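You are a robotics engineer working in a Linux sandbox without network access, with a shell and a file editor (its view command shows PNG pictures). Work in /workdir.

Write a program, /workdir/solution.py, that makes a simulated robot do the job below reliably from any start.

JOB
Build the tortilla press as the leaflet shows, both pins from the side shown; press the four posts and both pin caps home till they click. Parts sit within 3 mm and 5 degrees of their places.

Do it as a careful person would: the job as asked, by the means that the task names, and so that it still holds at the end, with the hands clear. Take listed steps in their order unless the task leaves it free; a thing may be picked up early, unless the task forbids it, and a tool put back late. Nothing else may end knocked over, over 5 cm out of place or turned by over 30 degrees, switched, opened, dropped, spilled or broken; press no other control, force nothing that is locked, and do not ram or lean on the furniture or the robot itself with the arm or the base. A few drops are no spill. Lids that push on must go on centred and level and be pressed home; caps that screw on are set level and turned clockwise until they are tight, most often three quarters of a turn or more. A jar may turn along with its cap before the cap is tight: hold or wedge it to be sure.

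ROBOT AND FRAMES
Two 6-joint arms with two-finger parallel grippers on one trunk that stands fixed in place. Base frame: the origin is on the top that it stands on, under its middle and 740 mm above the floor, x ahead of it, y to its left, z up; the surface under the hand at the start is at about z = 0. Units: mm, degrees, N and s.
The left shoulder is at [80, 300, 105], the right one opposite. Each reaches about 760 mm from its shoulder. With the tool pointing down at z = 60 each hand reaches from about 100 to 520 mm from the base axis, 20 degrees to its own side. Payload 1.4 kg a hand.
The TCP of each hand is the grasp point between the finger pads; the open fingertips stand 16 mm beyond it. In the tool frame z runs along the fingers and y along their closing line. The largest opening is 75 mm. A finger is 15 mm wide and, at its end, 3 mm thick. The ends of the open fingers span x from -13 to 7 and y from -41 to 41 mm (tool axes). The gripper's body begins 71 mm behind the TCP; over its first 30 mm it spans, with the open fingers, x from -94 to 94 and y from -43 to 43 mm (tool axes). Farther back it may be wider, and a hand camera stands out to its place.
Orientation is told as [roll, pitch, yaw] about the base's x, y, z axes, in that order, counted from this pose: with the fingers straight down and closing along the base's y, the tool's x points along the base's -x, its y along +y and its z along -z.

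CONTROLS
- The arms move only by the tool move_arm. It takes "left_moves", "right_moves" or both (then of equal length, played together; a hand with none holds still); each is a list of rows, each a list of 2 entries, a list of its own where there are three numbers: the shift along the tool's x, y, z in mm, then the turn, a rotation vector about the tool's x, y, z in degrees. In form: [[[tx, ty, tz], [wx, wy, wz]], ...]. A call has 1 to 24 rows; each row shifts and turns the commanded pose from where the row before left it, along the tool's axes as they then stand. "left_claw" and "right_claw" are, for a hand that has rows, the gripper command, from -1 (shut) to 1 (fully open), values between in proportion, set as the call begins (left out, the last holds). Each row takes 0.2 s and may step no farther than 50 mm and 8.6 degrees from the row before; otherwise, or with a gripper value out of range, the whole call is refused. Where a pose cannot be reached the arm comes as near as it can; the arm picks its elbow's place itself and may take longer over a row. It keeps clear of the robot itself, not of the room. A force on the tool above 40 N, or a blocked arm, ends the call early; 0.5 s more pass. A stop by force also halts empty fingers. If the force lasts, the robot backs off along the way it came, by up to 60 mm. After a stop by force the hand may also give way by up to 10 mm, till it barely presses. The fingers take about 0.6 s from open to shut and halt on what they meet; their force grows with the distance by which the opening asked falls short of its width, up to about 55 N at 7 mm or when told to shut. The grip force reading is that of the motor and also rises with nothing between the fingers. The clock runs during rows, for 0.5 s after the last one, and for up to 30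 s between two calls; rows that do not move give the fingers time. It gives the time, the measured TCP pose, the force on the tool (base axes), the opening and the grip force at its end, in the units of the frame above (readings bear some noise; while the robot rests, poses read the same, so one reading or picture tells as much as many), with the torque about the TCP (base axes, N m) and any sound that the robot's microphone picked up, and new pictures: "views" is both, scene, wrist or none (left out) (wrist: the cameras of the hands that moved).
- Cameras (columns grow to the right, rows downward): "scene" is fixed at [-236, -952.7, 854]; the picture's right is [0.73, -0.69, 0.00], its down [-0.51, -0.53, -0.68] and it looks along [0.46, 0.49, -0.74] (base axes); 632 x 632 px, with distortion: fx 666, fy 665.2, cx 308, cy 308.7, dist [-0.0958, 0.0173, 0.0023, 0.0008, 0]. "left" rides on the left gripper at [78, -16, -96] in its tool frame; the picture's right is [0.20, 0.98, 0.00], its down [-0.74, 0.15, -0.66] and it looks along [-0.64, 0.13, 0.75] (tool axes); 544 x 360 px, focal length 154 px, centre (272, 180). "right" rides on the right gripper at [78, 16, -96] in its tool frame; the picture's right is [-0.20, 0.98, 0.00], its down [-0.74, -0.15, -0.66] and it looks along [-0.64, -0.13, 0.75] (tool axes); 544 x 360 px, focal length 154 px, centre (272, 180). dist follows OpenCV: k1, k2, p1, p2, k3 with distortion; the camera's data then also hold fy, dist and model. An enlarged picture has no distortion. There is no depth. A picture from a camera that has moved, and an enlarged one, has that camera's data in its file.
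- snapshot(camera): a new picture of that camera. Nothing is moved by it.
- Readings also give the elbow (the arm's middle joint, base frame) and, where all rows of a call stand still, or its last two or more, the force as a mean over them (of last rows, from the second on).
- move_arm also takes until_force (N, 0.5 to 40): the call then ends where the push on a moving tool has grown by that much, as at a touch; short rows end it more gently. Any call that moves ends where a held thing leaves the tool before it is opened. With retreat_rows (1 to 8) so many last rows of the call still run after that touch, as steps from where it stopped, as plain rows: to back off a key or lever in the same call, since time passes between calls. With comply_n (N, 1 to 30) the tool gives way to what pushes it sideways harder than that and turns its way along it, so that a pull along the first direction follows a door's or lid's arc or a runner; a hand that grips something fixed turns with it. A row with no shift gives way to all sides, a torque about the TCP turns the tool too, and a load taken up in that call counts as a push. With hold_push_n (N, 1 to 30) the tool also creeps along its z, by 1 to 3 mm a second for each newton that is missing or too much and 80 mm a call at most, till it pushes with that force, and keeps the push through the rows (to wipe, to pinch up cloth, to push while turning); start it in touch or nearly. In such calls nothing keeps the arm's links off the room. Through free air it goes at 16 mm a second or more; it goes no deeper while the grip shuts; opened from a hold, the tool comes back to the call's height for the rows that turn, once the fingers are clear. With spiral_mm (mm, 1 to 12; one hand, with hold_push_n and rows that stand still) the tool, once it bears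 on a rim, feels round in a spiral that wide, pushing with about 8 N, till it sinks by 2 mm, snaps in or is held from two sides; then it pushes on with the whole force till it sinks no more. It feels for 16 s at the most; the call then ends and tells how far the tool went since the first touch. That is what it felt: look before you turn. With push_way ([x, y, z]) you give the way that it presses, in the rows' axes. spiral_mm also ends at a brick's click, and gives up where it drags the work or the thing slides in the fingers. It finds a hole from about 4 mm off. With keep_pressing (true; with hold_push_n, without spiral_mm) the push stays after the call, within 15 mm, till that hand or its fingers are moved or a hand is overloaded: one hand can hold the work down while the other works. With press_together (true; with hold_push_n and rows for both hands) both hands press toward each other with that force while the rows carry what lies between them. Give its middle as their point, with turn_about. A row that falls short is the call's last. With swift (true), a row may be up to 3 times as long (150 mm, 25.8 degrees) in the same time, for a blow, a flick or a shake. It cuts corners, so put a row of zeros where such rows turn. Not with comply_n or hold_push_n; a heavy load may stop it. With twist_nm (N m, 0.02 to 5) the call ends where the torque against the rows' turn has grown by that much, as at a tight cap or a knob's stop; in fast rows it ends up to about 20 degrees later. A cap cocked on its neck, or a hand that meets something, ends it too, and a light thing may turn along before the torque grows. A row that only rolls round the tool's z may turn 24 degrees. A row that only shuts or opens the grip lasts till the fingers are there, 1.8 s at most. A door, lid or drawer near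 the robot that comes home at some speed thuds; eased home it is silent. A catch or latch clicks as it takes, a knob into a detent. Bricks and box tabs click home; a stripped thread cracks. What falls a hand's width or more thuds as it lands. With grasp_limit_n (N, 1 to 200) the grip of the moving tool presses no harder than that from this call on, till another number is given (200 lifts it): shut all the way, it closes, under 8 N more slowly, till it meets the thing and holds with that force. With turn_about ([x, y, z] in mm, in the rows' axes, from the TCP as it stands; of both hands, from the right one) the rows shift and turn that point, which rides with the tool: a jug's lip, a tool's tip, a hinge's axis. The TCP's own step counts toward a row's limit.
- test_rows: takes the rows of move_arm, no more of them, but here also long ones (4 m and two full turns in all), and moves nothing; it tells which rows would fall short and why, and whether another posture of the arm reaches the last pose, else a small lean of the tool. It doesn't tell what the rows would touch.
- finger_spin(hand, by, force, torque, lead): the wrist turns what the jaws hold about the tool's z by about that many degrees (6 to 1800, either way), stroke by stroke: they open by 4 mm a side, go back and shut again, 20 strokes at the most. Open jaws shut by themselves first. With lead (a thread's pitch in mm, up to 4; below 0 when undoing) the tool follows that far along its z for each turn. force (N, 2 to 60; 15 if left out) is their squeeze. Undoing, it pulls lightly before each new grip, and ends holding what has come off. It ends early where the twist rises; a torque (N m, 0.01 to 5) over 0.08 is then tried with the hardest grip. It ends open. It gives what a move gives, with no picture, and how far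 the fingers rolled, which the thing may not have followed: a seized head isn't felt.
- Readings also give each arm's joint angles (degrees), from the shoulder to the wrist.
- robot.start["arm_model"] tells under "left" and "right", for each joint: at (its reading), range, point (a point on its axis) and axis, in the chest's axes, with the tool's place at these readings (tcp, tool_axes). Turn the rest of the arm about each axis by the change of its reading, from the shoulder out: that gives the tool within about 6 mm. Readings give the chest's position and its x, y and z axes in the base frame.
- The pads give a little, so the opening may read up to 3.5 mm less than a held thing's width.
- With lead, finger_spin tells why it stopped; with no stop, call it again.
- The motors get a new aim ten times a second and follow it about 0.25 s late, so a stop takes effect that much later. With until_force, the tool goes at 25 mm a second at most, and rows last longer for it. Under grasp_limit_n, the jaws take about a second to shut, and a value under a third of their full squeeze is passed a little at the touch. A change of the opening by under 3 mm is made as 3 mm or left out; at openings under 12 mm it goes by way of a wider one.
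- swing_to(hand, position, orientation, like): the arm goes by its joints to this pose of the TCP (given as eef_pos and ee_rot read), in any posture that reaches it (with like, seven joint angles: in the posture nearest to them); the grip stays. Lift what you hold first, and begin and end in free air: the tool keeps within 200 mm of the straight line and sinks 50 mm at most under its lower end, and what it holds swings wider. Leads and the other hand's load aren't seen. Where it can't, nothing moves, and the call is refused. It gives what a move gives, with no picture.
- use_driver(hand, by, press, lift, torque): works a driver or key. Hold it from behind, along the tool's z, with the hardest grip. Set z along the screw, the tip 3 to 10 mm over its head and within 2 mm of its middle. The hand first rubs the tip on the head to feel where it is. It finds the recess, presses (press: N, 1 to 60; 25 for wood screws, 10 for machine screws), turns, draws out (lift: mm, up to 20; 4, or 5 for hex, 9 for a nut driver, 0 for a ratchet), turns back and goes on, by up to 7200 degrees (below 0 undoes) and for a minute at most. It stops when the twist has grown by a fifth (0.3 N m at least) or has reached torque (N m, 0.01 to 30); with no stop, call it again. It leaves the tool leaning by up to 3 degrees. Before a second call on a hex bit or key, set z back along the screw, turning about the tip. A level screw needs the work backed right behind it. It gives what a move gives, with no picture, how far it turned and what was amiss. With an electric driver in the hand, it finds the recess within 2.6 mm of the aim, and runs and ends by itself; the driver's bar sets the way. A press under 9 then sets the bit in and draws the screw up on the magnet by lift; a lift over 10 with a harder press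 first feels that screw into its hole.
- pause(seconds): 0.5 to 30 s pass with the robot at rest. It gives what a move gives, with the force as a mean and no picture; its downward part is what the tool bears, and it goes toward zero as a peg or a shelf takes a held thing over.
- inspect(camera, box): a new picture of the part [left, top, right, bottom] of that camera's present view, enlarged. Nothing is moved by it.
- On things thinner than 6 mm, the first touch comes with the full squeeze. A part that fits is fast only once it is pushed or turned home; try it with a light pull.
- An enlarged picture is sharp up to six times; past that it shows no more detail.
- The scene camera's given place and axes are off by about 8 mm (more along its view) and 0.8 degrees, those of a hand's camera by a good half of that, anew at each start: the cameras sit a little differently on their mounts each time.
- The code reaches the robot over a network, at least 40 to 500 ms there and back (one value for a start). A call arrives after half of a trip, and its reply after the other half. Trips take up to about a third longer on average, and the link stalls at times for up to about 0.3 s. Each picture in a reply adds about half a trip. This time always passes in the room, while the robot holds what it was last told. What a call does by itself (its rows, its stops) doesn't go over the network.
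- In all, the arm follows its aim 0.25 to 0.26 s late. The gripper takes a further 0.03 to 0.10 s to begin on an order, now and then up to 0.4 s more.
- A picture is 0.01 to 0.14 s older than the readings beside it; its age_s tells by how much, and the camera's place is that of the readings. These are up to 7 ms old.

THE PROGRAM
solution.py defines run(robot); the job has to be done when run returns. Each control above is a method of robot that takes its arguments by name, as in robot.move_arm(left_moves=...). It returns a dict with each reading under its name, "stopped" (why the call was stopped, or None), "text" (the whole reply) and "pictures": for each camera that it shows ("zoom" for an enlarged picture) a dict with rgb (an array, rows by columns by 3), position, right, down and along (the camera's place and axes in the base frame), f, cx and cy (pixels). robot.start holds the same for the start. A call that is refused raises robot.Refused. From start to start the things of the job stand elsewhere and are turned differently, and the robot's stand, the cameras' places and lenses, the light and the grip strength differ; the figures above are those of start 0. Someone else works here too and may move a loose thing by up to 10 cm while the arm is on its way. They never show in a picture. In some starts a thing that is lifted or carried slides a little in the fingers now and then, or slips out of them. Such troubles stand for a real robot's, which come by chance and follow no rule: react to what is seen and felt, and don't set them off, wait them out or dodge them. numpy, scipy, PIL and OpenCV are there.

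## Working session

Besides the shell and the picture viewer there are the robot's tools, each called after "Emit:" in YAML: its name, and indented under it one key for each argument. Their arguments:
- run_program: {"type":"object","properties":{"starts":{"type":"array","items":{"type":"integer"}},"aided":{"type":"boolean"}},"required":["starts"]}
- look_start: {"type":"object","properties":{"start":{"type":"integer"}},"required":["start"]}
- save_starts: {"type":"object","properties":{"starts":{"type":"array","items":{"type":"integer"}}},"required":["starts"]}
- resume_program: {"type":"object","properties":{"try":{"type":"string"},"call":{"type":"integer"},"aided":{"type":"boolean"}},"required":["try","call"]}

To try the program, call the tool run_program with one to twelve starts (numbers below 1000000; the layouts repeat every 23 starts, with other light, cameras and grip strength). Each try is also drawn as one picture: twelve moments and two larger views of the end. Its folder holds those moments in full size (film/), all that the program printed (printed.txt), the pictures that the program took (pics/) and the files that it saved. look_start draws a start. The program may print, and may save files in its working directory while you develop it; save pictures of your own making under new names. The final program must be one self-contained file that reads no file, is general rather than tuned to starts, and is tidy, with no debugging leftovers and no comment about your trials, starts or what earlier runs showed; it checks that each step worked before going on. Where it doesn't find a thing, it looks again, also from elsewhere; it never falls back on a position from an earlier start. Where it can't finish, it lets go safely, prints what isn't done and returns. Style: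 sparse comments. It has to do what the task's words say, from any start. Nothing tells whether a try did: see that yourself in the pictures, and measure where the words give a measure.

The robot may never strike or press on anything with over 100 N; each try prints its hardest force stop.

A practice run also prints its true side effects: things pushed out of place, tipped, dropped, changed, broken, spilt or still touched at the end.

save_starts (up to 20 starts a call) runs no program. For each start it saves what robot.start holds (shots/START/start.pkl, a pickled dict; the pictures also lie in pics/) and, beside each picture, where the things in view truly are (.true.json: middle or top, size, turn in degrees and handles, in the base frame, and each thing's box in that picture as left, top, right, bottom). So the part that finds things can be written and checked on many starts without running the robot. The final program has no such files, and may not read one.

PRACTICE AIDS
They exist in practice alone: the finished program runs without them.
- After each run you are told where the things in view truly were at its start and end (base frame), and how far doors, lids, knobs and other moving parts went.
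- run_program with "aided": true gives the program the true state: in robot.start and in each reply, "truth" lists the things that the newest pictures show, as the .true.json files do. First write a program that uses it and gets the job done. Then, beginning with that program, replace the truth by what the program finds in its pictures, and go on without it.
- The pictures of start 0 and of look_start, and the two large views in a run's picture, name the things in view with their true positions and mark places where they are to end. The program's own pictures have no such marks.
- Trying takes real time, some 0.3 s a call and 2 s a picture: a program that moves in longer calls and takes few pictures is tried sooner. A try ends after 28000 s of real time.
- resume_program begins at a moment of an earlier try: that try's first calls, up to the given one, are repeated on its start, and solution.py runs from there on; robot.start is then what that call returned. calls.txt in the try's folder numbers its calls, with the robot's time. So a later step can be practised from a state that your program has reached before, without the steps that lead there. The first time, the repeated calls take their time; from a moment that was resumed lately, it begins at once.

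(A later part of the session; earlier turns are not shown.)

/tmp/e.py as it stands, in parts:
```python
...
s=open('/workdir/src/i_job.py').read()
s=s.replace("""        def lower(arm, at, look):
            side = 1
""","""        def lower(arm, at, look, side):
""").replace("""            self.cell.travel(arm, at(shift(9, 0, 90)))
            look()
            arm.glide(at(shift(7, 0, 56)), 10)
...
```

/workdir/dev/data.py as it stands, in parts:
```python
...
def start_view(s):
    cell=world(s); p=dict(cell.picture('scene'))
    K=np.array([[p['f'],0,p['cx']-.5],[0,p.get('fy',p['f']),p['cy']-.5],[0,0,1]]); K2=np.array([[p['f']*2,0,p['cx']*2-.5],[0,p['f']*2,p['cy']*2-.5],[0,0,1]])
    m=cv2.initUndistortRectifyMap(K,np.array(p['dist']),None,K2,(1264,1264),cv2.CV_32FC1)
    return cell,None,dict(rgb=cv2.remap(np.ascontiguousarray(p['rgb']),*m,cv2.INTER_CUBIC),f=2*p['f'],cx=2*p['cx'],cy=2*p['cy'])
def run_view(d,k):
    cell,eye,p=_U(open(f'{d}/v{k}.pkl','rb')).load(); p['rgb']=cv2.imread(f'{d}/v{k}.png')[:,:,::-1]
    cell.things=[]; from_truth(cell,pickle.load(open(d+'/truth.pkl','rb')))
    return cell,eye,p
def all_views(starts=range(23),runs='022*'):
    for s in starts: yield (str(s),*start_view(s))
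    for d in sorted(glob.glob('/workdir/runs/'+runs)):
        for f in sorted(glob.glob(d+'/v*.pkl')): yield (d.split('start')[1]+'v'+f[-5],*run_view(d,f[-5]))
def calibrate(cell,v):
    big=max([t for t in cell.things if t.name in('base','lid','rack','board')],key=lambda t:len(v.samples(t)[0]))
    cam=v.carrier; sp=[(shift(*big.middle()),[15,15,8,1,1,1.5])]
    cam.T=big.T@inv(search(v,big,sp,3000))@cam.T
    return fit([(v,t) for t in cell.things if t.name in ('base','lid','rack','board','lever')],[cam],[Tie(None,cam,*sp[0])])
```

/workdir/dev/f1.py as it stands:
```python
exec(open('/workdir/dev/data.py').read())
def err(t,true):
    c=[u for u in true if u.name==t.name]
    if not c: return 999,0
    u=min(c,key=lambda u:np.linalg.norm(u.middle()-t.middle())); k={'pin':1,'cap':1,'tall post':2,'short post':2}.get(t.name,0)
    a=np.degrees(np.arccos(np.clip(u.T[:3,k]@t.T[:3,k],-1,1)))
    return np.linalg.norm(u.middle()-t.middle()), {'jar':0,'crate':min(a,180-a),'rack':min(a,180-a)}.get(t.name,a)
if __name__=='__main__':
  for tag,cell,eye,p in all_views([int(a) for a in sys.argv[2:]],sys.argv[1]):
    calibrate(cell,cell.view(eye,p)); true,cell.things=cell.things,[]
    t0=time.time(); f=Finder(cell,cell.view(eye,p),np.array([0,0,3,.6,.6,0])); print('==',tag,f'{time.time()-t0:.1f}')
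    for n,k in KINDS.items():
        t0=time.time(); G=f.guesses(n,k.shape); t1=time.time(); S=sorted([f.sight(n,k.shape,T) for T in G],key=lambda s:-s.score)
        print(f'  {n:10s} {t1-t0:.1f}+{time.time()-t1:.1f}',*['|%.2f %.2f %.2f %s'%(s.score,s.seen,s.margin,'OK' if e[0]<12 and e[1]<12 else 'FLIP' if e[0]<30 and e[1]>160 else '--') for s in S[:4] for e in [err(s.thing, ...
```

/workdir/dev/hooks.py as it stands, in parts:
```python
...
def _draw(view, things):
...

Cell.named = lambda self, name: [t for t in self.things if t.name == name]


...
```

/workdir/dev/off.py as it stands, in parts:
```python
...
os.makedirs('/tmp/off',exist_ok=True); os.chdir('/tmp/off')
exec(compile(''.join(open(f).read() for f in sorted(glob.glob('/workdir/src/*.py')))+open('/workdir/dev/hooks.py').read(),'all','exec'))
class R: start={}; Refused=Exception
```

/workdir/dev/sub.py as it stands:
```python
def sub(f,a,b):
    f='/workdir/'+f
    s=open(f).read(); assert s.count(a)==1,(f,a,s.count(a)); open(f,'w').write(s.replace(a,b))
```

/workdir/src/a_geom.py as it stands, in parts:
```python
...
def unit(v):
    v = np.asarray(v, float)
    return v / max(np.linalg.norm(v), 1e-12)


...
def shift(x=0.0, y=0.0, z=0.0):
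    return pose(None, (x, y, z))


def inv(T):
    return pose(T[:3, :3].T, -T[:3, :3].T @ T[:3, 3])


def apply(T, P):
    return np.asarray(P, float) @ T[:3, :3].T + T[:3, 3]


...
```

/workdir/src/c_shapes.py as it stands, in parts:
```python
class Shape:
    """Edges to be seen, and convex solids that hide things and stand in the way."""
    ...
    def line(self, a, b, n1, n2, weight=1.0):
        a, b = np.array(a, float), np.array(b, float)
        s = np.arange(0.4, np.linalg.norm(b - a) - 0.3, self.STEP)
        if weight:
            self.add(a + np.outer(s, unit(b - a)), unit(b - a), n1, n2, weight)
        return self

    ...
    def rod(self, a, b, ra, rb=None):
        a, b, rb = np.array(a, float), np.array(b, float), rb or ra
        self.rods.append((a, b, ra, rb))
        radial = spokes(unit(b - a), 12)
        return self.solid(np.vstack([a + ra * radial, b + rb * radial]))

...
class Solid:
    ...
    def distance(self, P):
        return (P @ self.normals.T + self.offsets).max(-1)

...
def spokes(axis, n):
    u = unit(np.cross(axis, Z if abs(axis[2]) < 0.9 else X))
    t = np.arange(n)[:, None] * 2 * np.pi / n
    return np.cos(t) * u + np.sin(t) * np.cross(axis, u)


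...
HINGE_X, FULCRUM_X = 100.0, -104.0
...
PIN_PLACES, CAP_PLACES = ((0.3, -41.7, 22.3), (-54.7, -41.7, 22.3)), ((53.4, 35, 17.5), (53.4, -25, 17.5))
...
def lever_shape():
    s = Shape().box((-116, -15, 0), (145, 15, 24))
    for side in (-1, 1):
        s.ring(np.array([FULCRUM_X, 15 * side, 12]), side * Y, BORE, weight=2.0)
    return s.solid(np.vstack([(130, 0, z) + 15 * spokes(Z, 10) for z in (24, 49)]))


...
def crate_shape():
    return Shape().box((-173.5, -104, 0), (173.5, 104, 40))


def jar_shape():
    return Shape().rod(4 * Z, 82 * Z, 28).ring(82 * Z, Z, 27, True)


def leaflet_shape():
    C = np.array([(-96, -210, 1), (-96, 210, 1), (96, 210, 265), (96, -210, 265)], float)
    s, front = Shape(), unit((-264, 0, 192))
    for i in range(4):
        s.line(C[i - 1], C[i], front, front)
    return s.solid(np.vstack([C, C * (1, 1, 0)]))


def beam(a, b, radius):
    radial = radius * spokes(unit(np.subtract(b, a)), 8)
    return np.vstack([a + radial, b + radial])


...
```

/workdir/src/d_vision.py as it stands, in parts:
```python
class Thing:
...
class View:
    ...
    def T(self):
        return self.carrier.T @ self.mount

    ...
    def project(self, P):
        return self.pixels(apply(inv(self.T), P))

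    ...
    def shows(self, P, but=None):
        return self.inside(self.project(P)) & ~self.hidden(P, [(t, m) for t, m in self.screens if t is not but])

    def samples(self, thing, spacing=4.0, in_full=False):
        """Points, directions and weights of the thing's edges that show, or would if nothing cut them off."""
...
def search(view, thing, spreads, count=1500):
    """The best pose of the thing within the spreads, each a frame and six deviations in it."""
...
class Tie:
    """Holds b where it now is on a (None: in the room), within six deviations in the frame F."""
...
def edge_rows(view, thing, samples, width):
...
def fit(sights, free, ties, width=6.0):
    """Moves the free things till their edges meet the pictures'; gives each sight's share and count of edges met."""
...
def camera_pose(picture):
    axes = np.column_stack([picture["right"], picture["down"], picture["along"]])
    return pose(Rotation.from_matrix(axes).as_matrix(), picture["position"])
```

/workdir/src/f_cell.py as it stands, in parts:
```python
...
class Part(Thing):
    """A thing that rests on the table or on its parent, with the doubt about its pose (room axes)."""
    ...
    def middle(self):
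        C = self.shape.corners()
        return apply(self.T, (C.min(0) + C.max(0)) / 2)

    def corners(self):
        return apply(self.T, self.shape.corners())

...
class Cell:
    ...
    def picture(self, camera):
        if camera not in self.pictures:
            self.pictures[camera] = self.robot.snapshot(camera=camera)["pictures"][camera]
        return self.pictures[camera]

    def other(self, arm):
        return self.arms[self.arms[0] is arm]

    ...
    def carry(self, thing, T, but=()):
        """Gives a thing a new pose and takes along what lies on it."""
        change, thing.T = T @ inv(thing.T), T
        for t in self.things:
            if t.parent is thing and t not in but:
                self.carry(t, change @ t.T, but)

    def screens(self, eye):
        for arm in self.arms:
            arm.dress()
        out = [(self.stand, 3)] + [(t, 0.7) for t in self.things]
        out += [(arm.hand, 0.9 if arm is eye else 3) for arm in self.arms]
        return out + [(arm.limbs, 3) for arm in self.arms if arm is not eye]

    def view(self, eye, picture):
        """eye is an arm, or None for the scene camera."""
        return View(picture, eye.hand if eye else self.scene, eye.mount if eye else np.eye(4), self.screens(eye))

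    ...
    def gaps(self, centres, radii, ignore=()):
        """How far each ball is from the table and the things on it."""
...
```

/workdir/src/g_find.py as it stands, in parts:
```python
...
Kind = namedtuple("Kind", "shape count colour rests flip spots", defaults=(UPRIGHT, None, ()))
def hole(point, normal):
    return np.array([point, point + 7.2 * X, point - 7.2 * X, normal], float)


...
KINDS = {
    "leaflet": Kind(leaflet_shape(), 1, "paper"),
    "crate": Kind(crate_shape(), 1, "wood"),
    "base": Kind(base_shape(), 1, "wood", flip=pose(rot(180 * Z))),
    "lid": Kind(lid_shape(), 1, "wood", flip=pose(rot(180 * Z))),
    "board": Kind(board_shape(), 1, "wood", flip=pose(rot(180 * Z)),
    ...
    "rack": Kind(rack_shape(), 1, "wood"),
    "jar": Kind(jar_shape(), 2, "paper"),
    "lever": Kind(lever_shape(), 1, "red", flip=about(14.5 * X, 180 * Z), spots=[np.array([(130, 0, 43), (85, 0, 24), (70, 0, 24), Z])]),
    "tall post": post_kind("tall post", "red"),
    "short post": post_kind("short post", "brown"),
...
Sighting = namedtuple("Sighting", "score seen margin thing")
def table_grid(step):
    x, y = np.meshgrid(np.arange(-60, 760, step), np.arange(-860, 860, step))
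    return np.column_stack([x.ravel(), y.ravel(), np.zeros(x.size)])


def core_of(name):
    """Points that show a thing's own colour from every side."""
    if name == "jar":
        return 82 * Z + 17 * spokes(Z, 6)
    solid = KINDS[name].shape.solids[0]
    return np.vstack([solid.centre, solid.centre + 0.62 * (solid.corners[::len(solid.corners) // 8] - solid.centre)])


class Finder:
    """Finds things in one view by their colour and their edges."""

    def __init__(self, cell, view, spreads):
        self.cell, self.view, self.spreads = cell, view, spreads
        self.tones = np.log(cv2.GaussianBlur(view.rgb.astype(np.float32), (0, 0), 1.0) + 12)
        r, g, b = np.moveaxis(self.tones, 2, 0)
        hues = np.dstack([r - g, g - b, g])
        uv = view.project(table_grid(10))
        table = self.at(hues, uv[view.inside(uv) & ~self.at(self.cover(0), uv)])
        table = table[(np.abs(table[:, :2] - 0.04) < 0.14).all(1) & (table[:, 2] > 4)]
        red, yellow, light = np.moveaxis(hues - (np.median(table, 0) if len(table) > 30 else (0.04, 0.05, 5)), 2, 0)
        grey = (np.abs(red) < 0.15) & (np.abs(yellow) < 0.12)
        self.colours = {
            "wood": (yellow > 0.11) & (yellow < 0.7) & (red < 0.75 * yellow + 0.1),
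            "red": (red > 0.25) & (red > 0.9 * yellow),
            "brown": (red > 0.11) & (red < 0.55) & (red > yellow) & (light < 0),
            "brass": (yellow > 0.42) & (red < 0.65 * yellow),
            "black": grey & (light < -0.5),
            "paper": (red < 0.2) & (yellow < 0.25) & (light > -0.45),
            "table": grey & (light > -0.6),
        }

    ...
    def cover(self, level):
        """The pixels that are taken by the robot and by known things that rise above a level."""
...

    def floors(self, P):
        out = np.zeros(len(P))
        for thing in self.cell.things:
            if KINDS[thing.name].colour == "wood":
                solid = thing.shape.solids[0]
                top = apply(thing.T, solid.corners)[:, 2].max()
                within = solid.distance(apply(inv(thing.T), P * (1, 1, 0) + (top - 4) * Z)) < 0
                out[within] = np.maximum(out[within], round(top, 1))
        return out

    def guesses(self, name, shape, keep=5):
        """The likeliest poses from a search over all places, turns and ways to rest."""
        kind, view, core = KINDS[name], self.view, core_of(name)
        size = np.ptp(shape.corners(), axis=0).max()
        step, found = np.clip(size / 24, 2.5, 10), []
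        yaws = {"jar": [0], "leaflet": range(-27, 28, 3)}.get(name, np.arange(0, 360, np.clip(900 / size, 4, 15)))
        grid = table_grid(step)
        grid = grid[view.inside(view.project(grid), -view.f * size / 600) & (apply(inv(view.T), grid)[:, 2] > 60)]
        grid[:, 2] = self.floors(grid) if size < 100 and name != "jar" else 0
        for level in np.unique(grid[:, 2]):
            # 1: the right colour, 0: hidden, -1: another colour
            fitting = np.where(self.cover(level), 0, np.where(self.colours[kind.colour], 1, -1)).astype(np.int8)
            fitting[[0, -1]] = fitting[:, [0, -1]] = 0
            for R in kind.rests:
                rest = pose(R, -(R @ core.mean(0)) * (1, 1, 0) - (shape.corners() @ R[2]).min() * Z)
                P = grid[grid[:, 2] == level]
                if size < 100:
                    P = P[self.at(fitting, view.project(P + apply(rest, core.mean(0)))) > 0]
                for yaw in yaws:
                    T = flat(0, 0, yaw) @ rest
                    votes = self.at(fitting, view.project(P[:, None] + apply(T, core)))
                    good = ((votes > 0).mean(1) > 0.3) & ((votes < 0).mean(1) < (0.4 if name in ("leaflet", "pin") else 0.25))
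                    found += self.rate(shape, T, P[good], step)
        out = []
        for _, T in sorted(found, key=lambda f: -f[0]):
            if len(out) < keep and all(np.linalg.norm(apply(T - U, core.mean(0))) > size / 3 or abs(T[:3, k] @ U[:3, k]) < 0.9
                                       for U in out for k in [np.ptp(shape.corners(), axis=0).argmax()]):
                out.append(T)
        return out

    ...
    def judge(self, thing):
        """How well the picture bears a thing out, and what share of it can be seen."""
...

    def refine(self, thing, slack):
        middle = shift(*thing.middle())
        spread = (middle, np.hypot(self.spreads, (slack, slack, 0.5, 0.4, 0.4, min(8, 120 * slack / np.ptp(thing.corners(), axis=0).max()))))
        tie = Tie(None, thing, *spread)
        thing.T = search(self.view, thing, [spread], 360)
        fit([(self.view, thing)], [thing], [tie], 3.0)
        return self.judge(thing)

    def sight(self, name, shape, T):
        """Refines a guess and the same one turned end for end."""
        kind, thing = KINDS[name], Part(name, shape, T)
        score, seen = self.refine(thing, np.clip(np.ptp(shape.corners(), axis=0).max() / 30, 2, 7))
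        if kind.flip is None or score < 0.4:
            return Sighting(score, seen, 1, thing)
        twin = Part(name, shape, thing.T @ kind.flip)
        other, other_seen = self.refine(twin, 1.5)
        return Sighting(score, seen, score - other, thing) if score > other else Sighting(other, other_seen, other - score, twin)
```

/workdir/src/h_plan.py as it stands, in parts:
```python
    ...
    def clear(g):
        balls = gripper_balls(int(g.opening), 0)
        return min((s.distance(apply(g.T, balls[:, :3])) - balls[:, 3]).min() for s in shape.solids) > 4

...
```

View /workdir/dev/o.jpg

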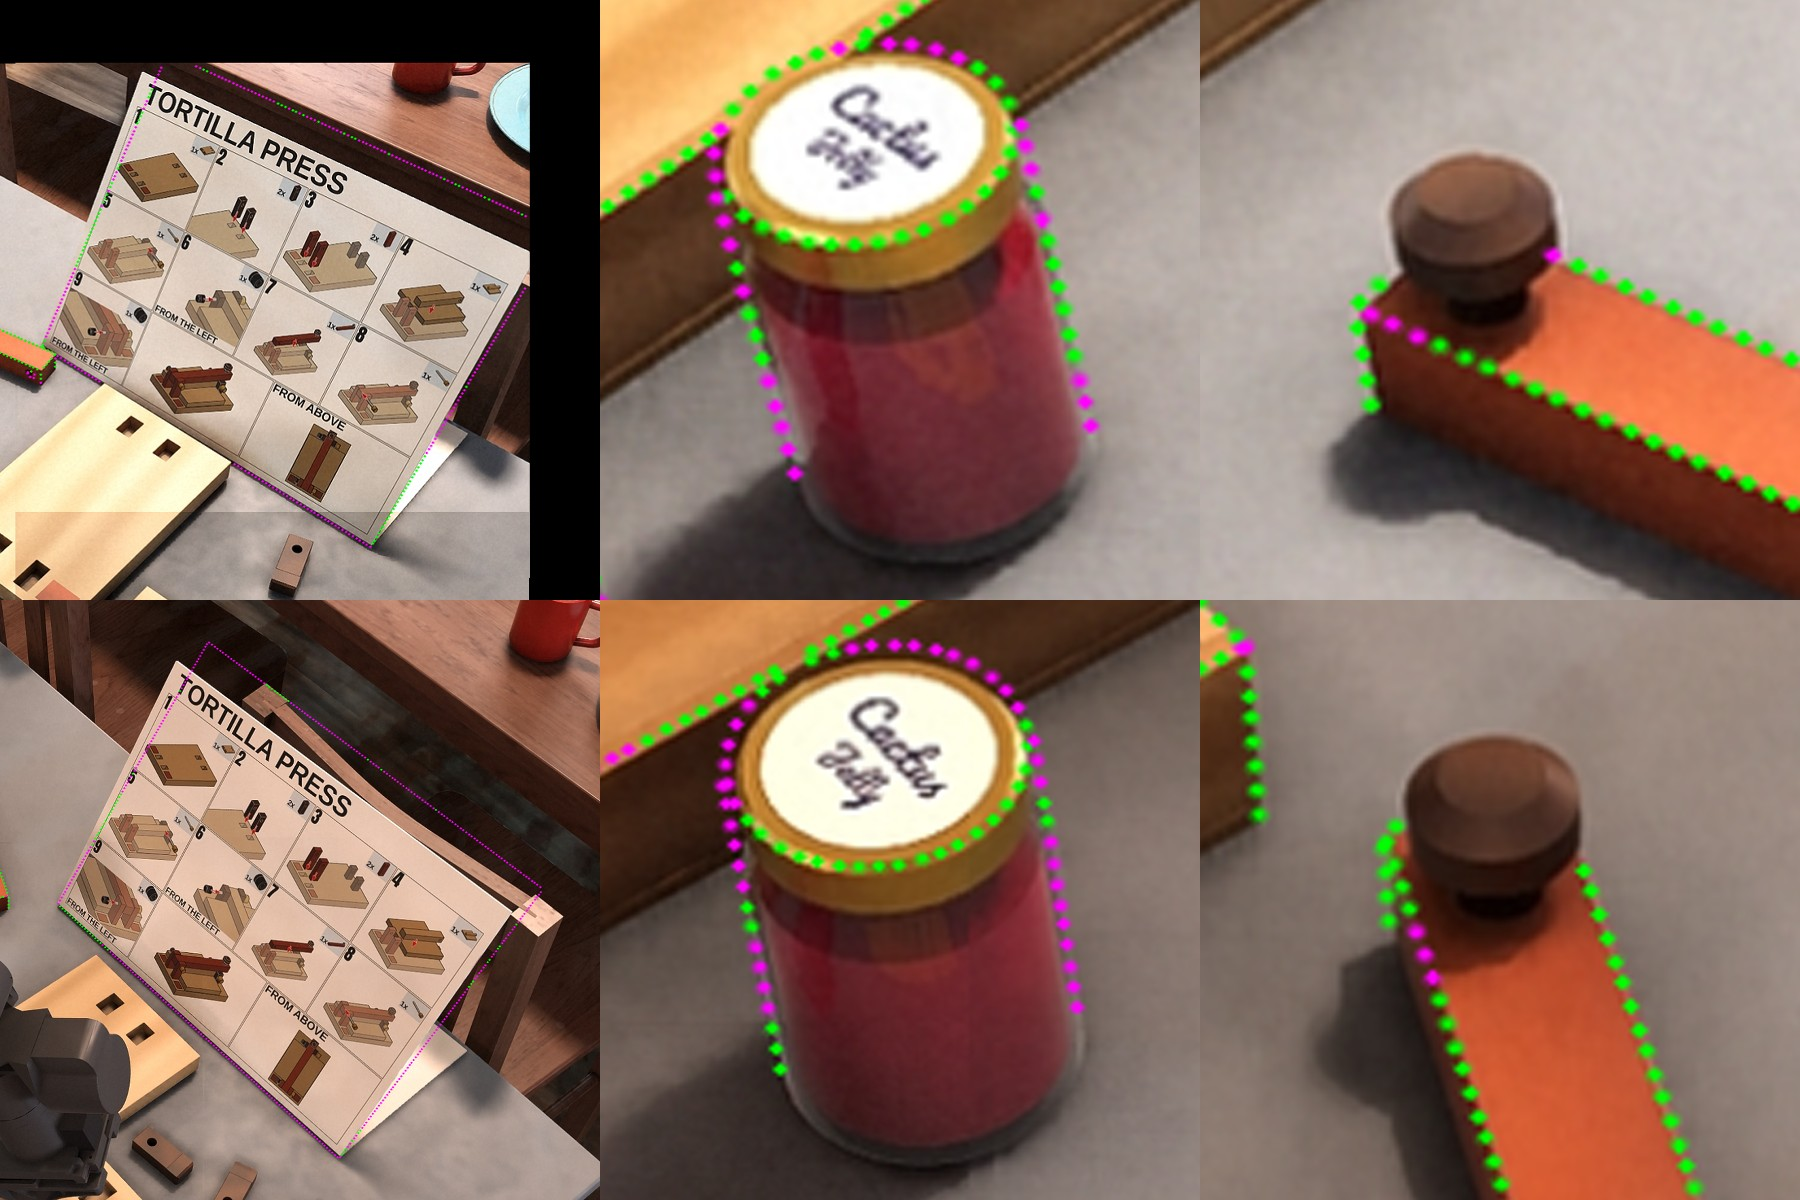

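```bash
cd /workdir; cat > dev/f3.py <<'E'
exec(open('/workdir/dev/data.py').read())
V=[]
for tag,cell,eye,p in all_views([1,2,3,11,14,15,18,20],'022*'):
    if eye is None:
        v=cell.view(eye,p); calibrate(cell,v); V.append((cell,v))
def rate(name,shape,w=1.5):
    r=[]
    for cell,v in V:
        for t in cell.named(name):
            old,t.shape=t.shape,shape; s=v.samples(t,3); t.shape=old
            if len(s[0])>8: r.append(edge_rows(v,t,s,w)[2].mean())
    return np.mean(r)
def ring(x,z,r): return Shape().ring(np.array([x,0,z]),Z,r)
print('top',sorted([(round(rate('leaflet',Shape().line((x,-210,265),(x,210,265),-X,-X).line((-96,210,1),(x,210,265),-X,-X).line((-96,-210,1),(x,-210,265),-X,-X),2.5),2),x) for x in range(40,96,4)])[-4:])
print('bottom',[(x,round(rate('leaflet',Shape().line((x,-210,1),(x,210,1),Z,Z),1),2)) for x in range(-100,-88,2)])
print('jar',[(r,round(rate('jar',ring(0,82,r),.8),2)) for r in np.arange(19,27,.7).round(1).tolist()])
for z in (37,39,41,43,45): print('knob',z,[round(rate('lever',Shape().rod((130,0,z-1),(130,0,z+1),r).ring(np.array([130,0,z]),Z,r),.8),2) for r in (13,14,15)])
E
python3 dev/f3.py 2>&1 | sed 's/np.float64//g'
```

```text
top [((0.68), 64), ((0.77), 60), ((0.79), 52), ((0.84), 56)]
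bottom [(-100, (0.75)), (-98, (0.58)), (-96, (0.43)), (-94, (0.8)), (-92, (0.73)), (-90, (0.48))]
jar [(19.0, (0.23)), (19.7, (0.43)), (20.4, (0.59)), (21.1, (0.62)), (21.8, (0.56)), (22.5, (0.44)), (23.2, (0.4)), (23.9, (0.5)), (24.6, (0.57)), (25.3, (0.58)), (26.0, (0.53)), (26.7, (0.45))]
knob 37 [(0.36), (0.38), (0.37)]
knob 39 [(0.49), (0.48), (0.41)]
knob 41 [(0.5), (0.54), (0.52)]
knob 43 [(0.41), (0.47), (0.5)]
knob 45 [(0.36), (0.37), (0.4)]
```

```bash
cd /workdir; python3 - <<'E'
exec(open('/workdir/dev/sub.py').read())
sub('src/c_shapes.py','''    return s.solid(np.vstack([(130, 0, z) + 15 * spokes(Z, 10) for z in (24, 49)]))''',
'''    return s.rod((130, 0, 36), (130, 0, 42), 14.4).ring(np.array([130, 0, 42]), Z, 14.4, True).solid(beam(np.array([130, 0, 24]), np.array([130, 0, 49]), 8))''')
sub('src/c_shapes.py','''Shape().rod(4 * Z, 82 * Z, 28).ring(82 * Z, Z, 27, True)''','''Shape().rod(4 * Z, 64 * Z, 27.5).rod(72 * Z, 82 * Z, 25).ring(82 * Z, Z, 25, True).ring(82 * Z, Z, 21, weight=2.0)''')
sub('src/c_shapes.py','''    C = np.array([(-96, -210, 1), (-96, 210, 1), (96, 210, 265), (96, -210, 265)], float)
    s, front = Shape(), unit((-264, 0, 192))''','''    C = np.array([(-99, -210, 1), (-99, 210, 1), (56, 210, 265), (56, -210, 265)], float)
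    s, front = Shape(), unit((-264, 0, 155))''')
sub('src/g_find.py','''spots=[np.array([(130, 0, 43), (85, 0, 24), (70, 0, 24), Z])]),''','''
                  spots=[np.array([(130, 0, 27), (85, 0, 24), (70, 0, 24), Z])] + [hole(np.array([FULCRUM_X, 15 * s, 12]), s * Y) for s in (-1, 1)]),''')
s=open('/workdir/src/g_find.py').read().replace('180 * Z), \n','180 * Z),\n')
s=s.replace('''    "leaflet": Kind(leaflet_shape(), 1, "paper"),
    "crate": Kind(crate_shape(), 1, "wood"),
''','').replace('''    "jar": Kind(''','''    "crate": Kind(crate_shape(), 1, "wood"),
    "leaflet": Kind(leaflet_shape(), 1, "paper"),
    "jar": Kind(''')
s=s.replace('''            "table": grey & (light > -0.6),
''','')
s=s.replace('''    if name == "jar":
        return 82 * Z + 17 * spokes(Z, 6)
''','''    if name == "jar":
        return 82 * Z + 17 * spokes(Z, 6)
    if name == "leaflet":
        return np.array([(-99 + 155 * s, y, 265 * s) for s in (0.05, 0.33, 0.62, 0.9) for y in (-190, -95, 0, 95, 190)])
''')
a=s.index("    def floors(self, P):"); b=s.index("    def guesses(")
s=s[:a]+s[b:]
s=s.replace("self.floors(grid)","floors(self.cell.things, grid)")
s=s.replace('''class Finder:''','''def floors(things, P):
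    """The height of the top that a small part would lie on at each point."""
    out = np.zeros(len(P))
    for thing in things:
        if KINDS[thing.name].colour == "wood":
            solid = thing.shape.solids[0]
            top = apply(thing.T, solid.corners)[:, 2].max()
            within = solid.distance(apply(inv(thing.T), P * (1, 1, 0) + (top - 4) * Z)) < 0
            out[within] = np.maximum(out[within], round(top, 1))
    return out


class Finder:''')
s=s.replace('''    def __init__(self, cell, view, spreads):
        self.cell, self.view, self.spreads = cell, view, spreads
''','''    def __init__(self, cell, view):
        self.cell, self.view, self.blur = cell, view, np.array([0, 0, 2, 0.6, 0.6, 0])
''').replace("np.hypot(self.spreads,","np.hypot(self.blur,")
s+='''
    def sightings(self, name, shape):
        out = [self.sight(name, shape, T) for T in self.guesses(name, shape)]
        for board in self.cell.named("board"):
            for place in {"pin": PIN_PLACES, "cap": CAP_PLACES}.get(name, ()):
                thing = Part(name, shape, board.T @ shift(*place), board)
                score, seen = self.refine(thing, 0.8)
                out.append(Sighting(score + 0.25, seen, 1, thing))
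        return sorted(out, key=lambda s: -s.score)


class Survey:
    """Looks for missing things, first with the scene camera, then with the hands' cameras where it has not seen."""
    STEP = 20

    def __init__(self, cell):
        self.cell, self.grid = cell, table_grid(self.STEP)
        self.missing = [Part(name, kind.shape) for name, kind in KINDS.items() for _ in range(kind.count)]
        self.unseen, self.hints, self.aligned = None, [], False

    def forget(self, thing):
        if thing in self.cell.things:
            self.cell.things.remove(thing)
            self.missing.append(thing)
            for other in [t for t in self.cell.things if t.parent is thing and not t.built]:
                self.forget(other)

    def clashes(self, thing):
        """Whether it would take up room that something else has."""
        solid = thing.shape.solids[0]
        inner = apply(thing.T, np.vstack([solid.centre, solid.centre + 0.6 * (solid.corners - solid.centre)]))
        return self.cell.gaps(inner, np.zeros(len(inner))).min() < -1.5

    def take(self, finder, part, found):
        cell, view = self.cell, finder.view
        self.missing.remove(part)
        if part.T is None:
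            part.T = found.T
        cell.carry(part, found.T)
        level = floors(cell.things, part.middle()[None])[0] if np.ptp(part.shape.corners(), axis=0).max() < 100 else 0
        below = [t for t in cell.things if level and floors([t], part.middle()[None])[0] == level]
        part.parent, part.floor = found.parent or next(iter(below), None), None if found.parent else level
        part.doubt = np.array([5, 5, 0.3, 0.5, 0.5, 2.5]) * (0.3 if found.parent else 1)
        part.level()
        cell.things.append(part)
        view.screens.append((part, 0.7))
        if view.carrier is cell.scene and not self.aligned and KINDS[part.name].colour == "wood":
            self.align(view)
            finder.blur = np.minimum(finder.blur, (0, 0, 3, 0.6, 0.6, 0))

    def align(self, view):
        """Corrects the scene camera's height and tilt, so that what it has found lies flat on the table."""
        things, scene = self.cell.things, self.cell.scene
        ties = [Tie(None, t, shift(*t.middle()), (30, 30, 0.1, 0.03, 0.03, 5)) for t in things]
        ties.append(Tie(None, Thing(T=camera_pose(self.cell.picture("scene"))), scene.T, (7, 7, 12, 0.7, 0.7, 0.7)))
        ties[-1].b = scene
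        for width in (14.0, 3.0):
            fit([(view, t) for t in things], things + [scene], ties, width)

    def examine(self, view, names=KINDS):
        finder, cell = Finder(self.cell, view), self.cell
        if view.carrier is cell.scene and not self.aligned:
            finder.blur = np.array([0, 0, 12, 1, 1, 0])
        for name in names:
            wanted = [t for t in self.missing if t.name == name]
            for s in finder.sightings(name, wanted[0].shape) if wanted else ():
                if wanted and s.seen > 0.15 and s.score > 0.55 and not self.clashes(s.thing):
                    log('  sight', name, '%.2f %.2f %.2f' % s[:3], s.thing.middle().round())
                    if s.score > (0.68 if name in ("leaflet", "jar", "pin") else 0.8) and s.seen > 0.5 and s.margin > 0.08:
                        self.take(finder, wanted.pop(), s.thing)
                    else:
                        self.hints.append((s.score * min(1, 0.5 + s.seen), s.thing))
        self.aligned = self.aligned or bool(cell.things)
        P = self.grid + np.outer(floors(cell.things, self.grid) + 10, Z)
        sharp = view.f / np.linalg.norm(P - view.T[:3, 3], axis=1) > 0.7
        self.unseen[sharp & view.shows(P)] *= 0.1
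'''
open('/workdir/src/g_find.py','w').write(s)
sub('src/f_cell.py','''    def other(self, arm):''','''    def named(self, name):
        return [t for t in self.things if t.name == name]

    def other(self, arm):''')
sub('dev/hooks.py',"Cell.named = lambda self, name: [t for t in self.things if t.name == name]\n","")
E
cat > dev/f4.py <<'E'
src=open('/workdir/dev/f1.py').read(); exec(src[:src.index('if __name__')])
np.seterr(all='ignore')
L=[]
def log(*a): L.append(a)
for tag,cell,eye,p in all_views([int(a) for a in sys.argv[2:]],sys.argv[1]):
    if eye: calibrate(cell,cell.view(eye,p))
    true,cell.things=cell.things,[]; L.clear()
    t0=time.time(); S=Survey(cell); S.unseen=np.ones(len(S.grid)); v=cell.view(eye,p); S.examine(v)
    off=np.median([t.middle()-min(true,key=lambda u:np.linalg.norm(u.middle()-t.middle())+99*(u.name!=t.name)).middle() for t in cell.things] or [0*Z],0)
    for t in true: t.T=shift(*off)@t.T
    E=[(t.name,*err(t,true)) for t in cell.things]
    v.screens=[(a,m) for a,m in v.screens if a not in cell.things]
    miss=[(t.name,round(len(v.samples(t)[0])/max(1,len(v.samples(t,4,True)[0])),1)) for t in true if not any(u.name==t.name and np.linalg.norm(u.middle()-t.middle())<25 for u in cell.things)]
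    print(tag,f'{time.time()-t0:.0f}s off',off.round()[:2],'n',len(E),'BAD',[(n,round(a),round(b)) for n,a,b in E if a>9 or b>6],'MISS',[m for m in miss if m[1]>.5],'hints',len(S.hints),flush=True)
    pickle.dump(L,open(f'/tmp/off/L{tag}.pkl','wb'))
E
(python3 dev/f4.py none 0 1 2 3 4 5 6 7 8 9 10 11 12 13 14 > /tmp/a.txt 2>&1 & python3 dev/f4.py '022*' 15 16 17 18 19 20 21 22 > /tmp/b.txt 2>&1; wait); cat /tmp/a.txt /tmp/b.txt | sed "s/'//g"
```

```text
0 35s off [3. 6.] n 8 BAD [(leaflet, 11, 0), (pin, 14, 2)] MISS [(pin, 1.0), (short post, 1.0), (cap, 1.0), (cap, 1.0), (jar, 0.9), (jar, 1.0), (board, 1.0)] hints 9
1 21s off [-0.  5.] n 13 BAD [(leaflet, 12, 1)] MISS [(jar, 1.0), (jar, 1.0)] hints 0
2 22s off [10.  5.] n 13 BAD [(leaflet, 9, 1)] MISS [(lever, 1.0), (jar, 0.9), (jar, 1.0)] hints 1
3 32s off [ -1. -29.] n 6 BAD [(board, 191, 172), (pin, 16, 4)] MISS [(base, 1.0), (lid, 1.0), (lever, 1.0), (pin, 0.8), (cap, 1.0), (cap, 1.0), (board, 0.8), (jar, 0.7), (rack, 0.7)] hints 7
4 37s off [-25.  13.] n 6 BAD [(leaflet, 9, 1), (jar, 16, 0), (tall post, 11, 1), (pin, 9, 1)] MISS [(base, 0.8), (lid, 1.0), (lever, 0.9), (short post, 0.7), (cap, 1.0), (board, 0.7)] hints 12
5 27s off [ 2. -6.] n 10 BAD [(pin, 10, 1), (pin, 9, 0)] MISS [(lever, 0.8), (board, 0.8)] hints 9
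6 32s off [ 1. -5.] n 14 BAD [(leaflet, 25, 1)] MISS [(base, 1.0), (lid, 1.0)] hints 0
7 35s off [ 9. -0.] n 13 BAD [(leaflet, 13, 1), (jar, 12, 0)] MISS [(lever, 0.9)] hints 4
8 25s off [-7. 21.] n 5 BAD [(pin, 17, 2), (pin, 15, 5)] MISS [(base, 1.0), (lid, 1.0), (lever, 0.6), (cap, 1.0), (cap, 1.0), (board, 0.9), (rack, 1.0)] hints 8
9 30s off [1. 4.] n 14 BAD [(leaflet, 12, 2), (tall post, 38, 90)] MISS [(jar, 1.0)] hints 1
10 25s off [  3. -15.] n 9 BAD [(pin, 14, 1), (pin, 14, 1)] MISS [(lever, 0.7), (cap, 1.0), (cap, 1.0), (board, 0.7)] hints 13
11 25s off [-10.   6.] n 7 BAD [(pin, 14, 0), (pin, 13, 0)] MISS [(base, 1.0), (cap, 1.0), (cap, 1.0), (board, 1.0), (rack, 1.0)] hints 8
12 34s off [ 8. 30.] n 7 BAD [(leaflet, 11, 2), (tall post, 9, 0), (pin, 18, 2)] MISS [(lid, 0.8), (cap, 1.0), (cap, 1.0), (board, 0.6)] hints 12
13 30s off [11. -0.] n 10 BAD [(pin, 15, 4), (pin, 14, 2)] MISS [(cap, 1.0), (board, 0.6), (leaflet, 0.7)] hints 10
14 32s off [  1. -12.] n 10 BAD [] MISS [(short post, 1.0)] hints 3
15 21s off [-17.  21.] n 5 BAD [(leaflet, 15, 0), (pin, 13, 1), (pin, 13, 2)] MISS [(base, 1.0), (lid, 0.9), (short post, 1.0), (tall post, 1.0), (cap, 1.0), (cap, 1.0), (board, 0.9), (rack, 1.0)] hints 9
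16 33s off [ 3. -1.] n 13 BAD [] MISS [(cap, 1.0), (jar, 1.0), (jar, 1.0)] hints 2
17 43s off [-40.   1.] n 3 BAD [] MISS [(base, 0.9), (lid, 0.8), (pin, 0.6), (cap, 1.0), (rack, 0.6), (leaflet, 0.7)] hints 13
18 24s off [  0. -25.] n 8 BAD [(pin, 11, 0), (pin, 12, 0)] MISS [(lid, 1.0), (lever, 1.0), (tall post, 0.8), (cap, 1.0), (cap, 1.0), (board, 1.0)] hints 12
19 32s off [14.  7.] n 12 BAD [] MISS [(jar, 1.0), (jar, 1.0)] hints 4
20 35s off [-2. -6.] n 11 BAD [(leaflet, 17, 2)] MISS [(lid, 1.0), (lever, 0.7)] hints 1
21 33s off [-3. 12.] n 11 BAD [(crate, 999, 0)] MISS [(lever, 0.6), (short post, 1.0), (jar, 1.0), (jar, 1.0)] hints 9
22 41s off [ 5. 10.] n 14 BAD [] MISS [(lever, 1.0), (tall post, 0.9)] hints 2
28v0 23s off [-5. 10.] n 6 BAD [] MISS [(base, 1.0), (lid, 1.0), (cap, 0.7), (jar, 1.0), (rack, 0.7)] hints 7
28v1 7s off [-0.  1.] n 2 BAD [] MISS [] hints 5
28v2 15s off [1. 1.] n 8 BAD [] MISS [(short post, 1.0)] hints 4
28v3 8s off [-0.  0.] n 3 BAD [(pin, 15, 1)] MISS [(pin, 0.8), (cap, 1.0), (cap, 1.0), (board, 0.8)] hints 9
28v4 8s off [-1. -0.] n 2 BAD [] MISS [(lever, 0.8)] hints 10
28v5 5s off [-1.  1.] n 2 BAD [] MISS [(short post, 0.6)] hints 6
35v0 34s off [10.  2.] n 11 BAD [(pin, 13, 2), (pin, 13, 2)] MISS [(short post, 1.0), (cap, 1.0), (cap, 1.0), (board, 1.0)] hints 9
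35v1 7s off [ 0. -0.] n 4 BAD [] MISS [] hints 4
35v2 9s off [-0.  0.] n 3 BAD [] MISS [(pin, 0.6)] hints 13
35v3 9s off [-0. -0.] n 4 BAD [] MISS [(short post, 1.0), (short post, 1.0), (cap, 1.0), (cap, 1.0)] hints 11
35v4 6s off [ 0. -0.] n 1 BAD [] MISS [] hints 5
```

```bash
cd /workdir; python3 - <<'E'
exec(open('/workdir/dev/sub.py').read())
s=open('/workdir/src/g_find.py').read()
a=s.index("    def refine(self"); b=s.index("    def sight(")
s=s[:a]+'''    def refine(self, thing, slack):
        size, ray = np.ptp(thing.corners(), axis=0).max(), unit(thing.middle() - self.view.T[:3, 3])
        root = np.diag([slack, slack, 0.3, 0.06 * self.depth_doubt + 0.3, 0.06 * self.depth_doubt + 0.3, min(8, 120 * slack / size)])
        root[:3, 2] += self.depth_doubt * ray
        spread = (shift(*thing.middle()), root)
        tie = Tie(None, thing, *spread)
        thing.T = search(self.view, thing, [spread], 480)
        fit([(self.view, thing)], [thing], [tie], 3 + size / 100)
        return self.judge(thing)

'''+s[b:]
s=s.replace("self.cell, self.view, self.blur = cell, view, np.array([0, 0, 2, 0.6, 0.6, 0])","self.cell, self.view, self.depth_doubt = cell, view, 4.0")
s=s.replace("finder.blur = np.minimum(finder.blur, (0, 0, 3, 0.6, 0.6, 0))","finder.depth_doubt = max(4.0, finder.depth_doubt / 2)").replace("finder.blur = np.array([0, 0, 12, 1, 1, 0])","finder.depth_doubt = 20.0")
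open('/workdir/src/g_find.py','w').write(s)
E
cat > dev/f5.py <<'E'
src=open('/workdir/dev/f1.py').read(); exec(src[:src.index('if __name__')])
o=[]
for spec in sys.argv[1:]:
    tag,name=spec.split(':'); name=name.replace('_',' ')
    cell,eye,p=start_view(int(tag)) if 'v' not in tag else run_view(glob.glob('/workdir/runs/02*start'+tag.split('v')[0])[0],tag[-1])
    if eye or name not in('base','lid'): calibrate(cell,cell.view(eye,p))
    true=cell.things; cell.things=[t for t in true if list(KINDS).index(t.name)<list(KINDS).index(name)]
    v=cell.view(eye,p); f=Finder(cell,v); f.depth_doubt=20 if name in('base','lid') and not eye else 4
    G=f.guesses(name,KINDS[name].shape); S=f.sightings(name,KINDS[name].shape)
    print(spec,[tuple(int(x) for x in err(Part(name,KINDS[name].shape,T),true)) for T in G],['%.2f %.2f %.2f'%s[:3]+' e%d/%d'%err(s.thing,true) for s in S[:3]])
    t=max([t for t in true if t.name==name],key=lambda t:len(v.samples(t)[0]))
    im=_draw(v,[s.thing for s in S[:2]]); im[f.cover(0)]//=2; m=f.colours[KINDS[name].colour]; e=m^np.roll(m,1,0); im[e]=(0,255,255)
    uv=v.project(t.corners()); c=(uv.max(0)+uv.min(0))/2; h=max(90,np.ptp(uv,axis=0).max()*.7); s=240/h
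    o.append(cv2.warpAffine(im,np.float32([[s,0,240-s*c[0]],[0,s,240-s*c[1]]]),(480,480),flags=cv2.INTER_AREA))
o+=[o[0]*0]*(-len(o)%4)
cv2.imwrite('/workdir/dev/o.jpg',np.vstack([np.hstack(o[i:i+4]) for i in range(0,len(o),4)])[:,:,::-1],[1,90])
E
python3 dev/f5.py 28v0:base 15:base 11:base 6:lid 35v0:board 35v3:short_post 2:lever 1:jar 2>&1 | grep -v Warn
```

```text
28v0:base [(12, 0), (301, 115), (248, 81), (191, 170), (383, 12)] ['0.97 1.00 0.32 e16/0', '0.24 1.00 1.00 e387/15', '0.22 1.00 1.00 e200/169']
15:base [(28, 0), (219, 87), (330, 76), (434, 76), (290, 123)] ['0.94 1.00 0.31 e24/0', '0.30 1.00 1.00 e219/87', '0.23 1.00 1.00 e352/75']
11:base [(10, 0), (404, 24), (250, 88), (230, 91), (264, 120)] ['0.95 1.00 0.31 e18/0', '0.33 1.00 1.00 e238/89', '0.32 0.95 1.00 e220/90']
6:lid [(16, 1), (407, 7), (561, 165), (531, 79), (644, 117)] ['0.89 1.00 0.13 e22/0', '0.52 0.49 0.13 e562/168', '0.36 0.56 1.00 e531/77']
35v0:board [(939, 93), (5, 176), (207, 176), (159, 176), (1148, 93)] ['1.06 1.00 0.21 e4/0', '0.70 0.77 0.19 e205/177', '0.66 1.00 0.03 e939/87']
35v3:short_post [(225, 90), (244, 112), (247, 90), (243, 90), (229, 90)] ['0.69 1.00 0.05 e225/90', '0.69 1.00 0.04 e245/112', '0.65 1.00 0.02 e227/90']
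2:lever [(5, 1), (306, 167), (399, 83), (430, 104), (464, 63)] ['0.80 0.99 0.22 e0/0', '0.35 0.50 1.00 e470/61', '0.34 0.65 1.00 e427/99']
1:jar [(7, 0), (8, 0), (764, 0), (718, 0), (807, 0)] ['0.36 0.99 1.00 e7/0', '0.34 0.93 1.00 e717/0', '0.33 1.00 1.00 e6/0']
```

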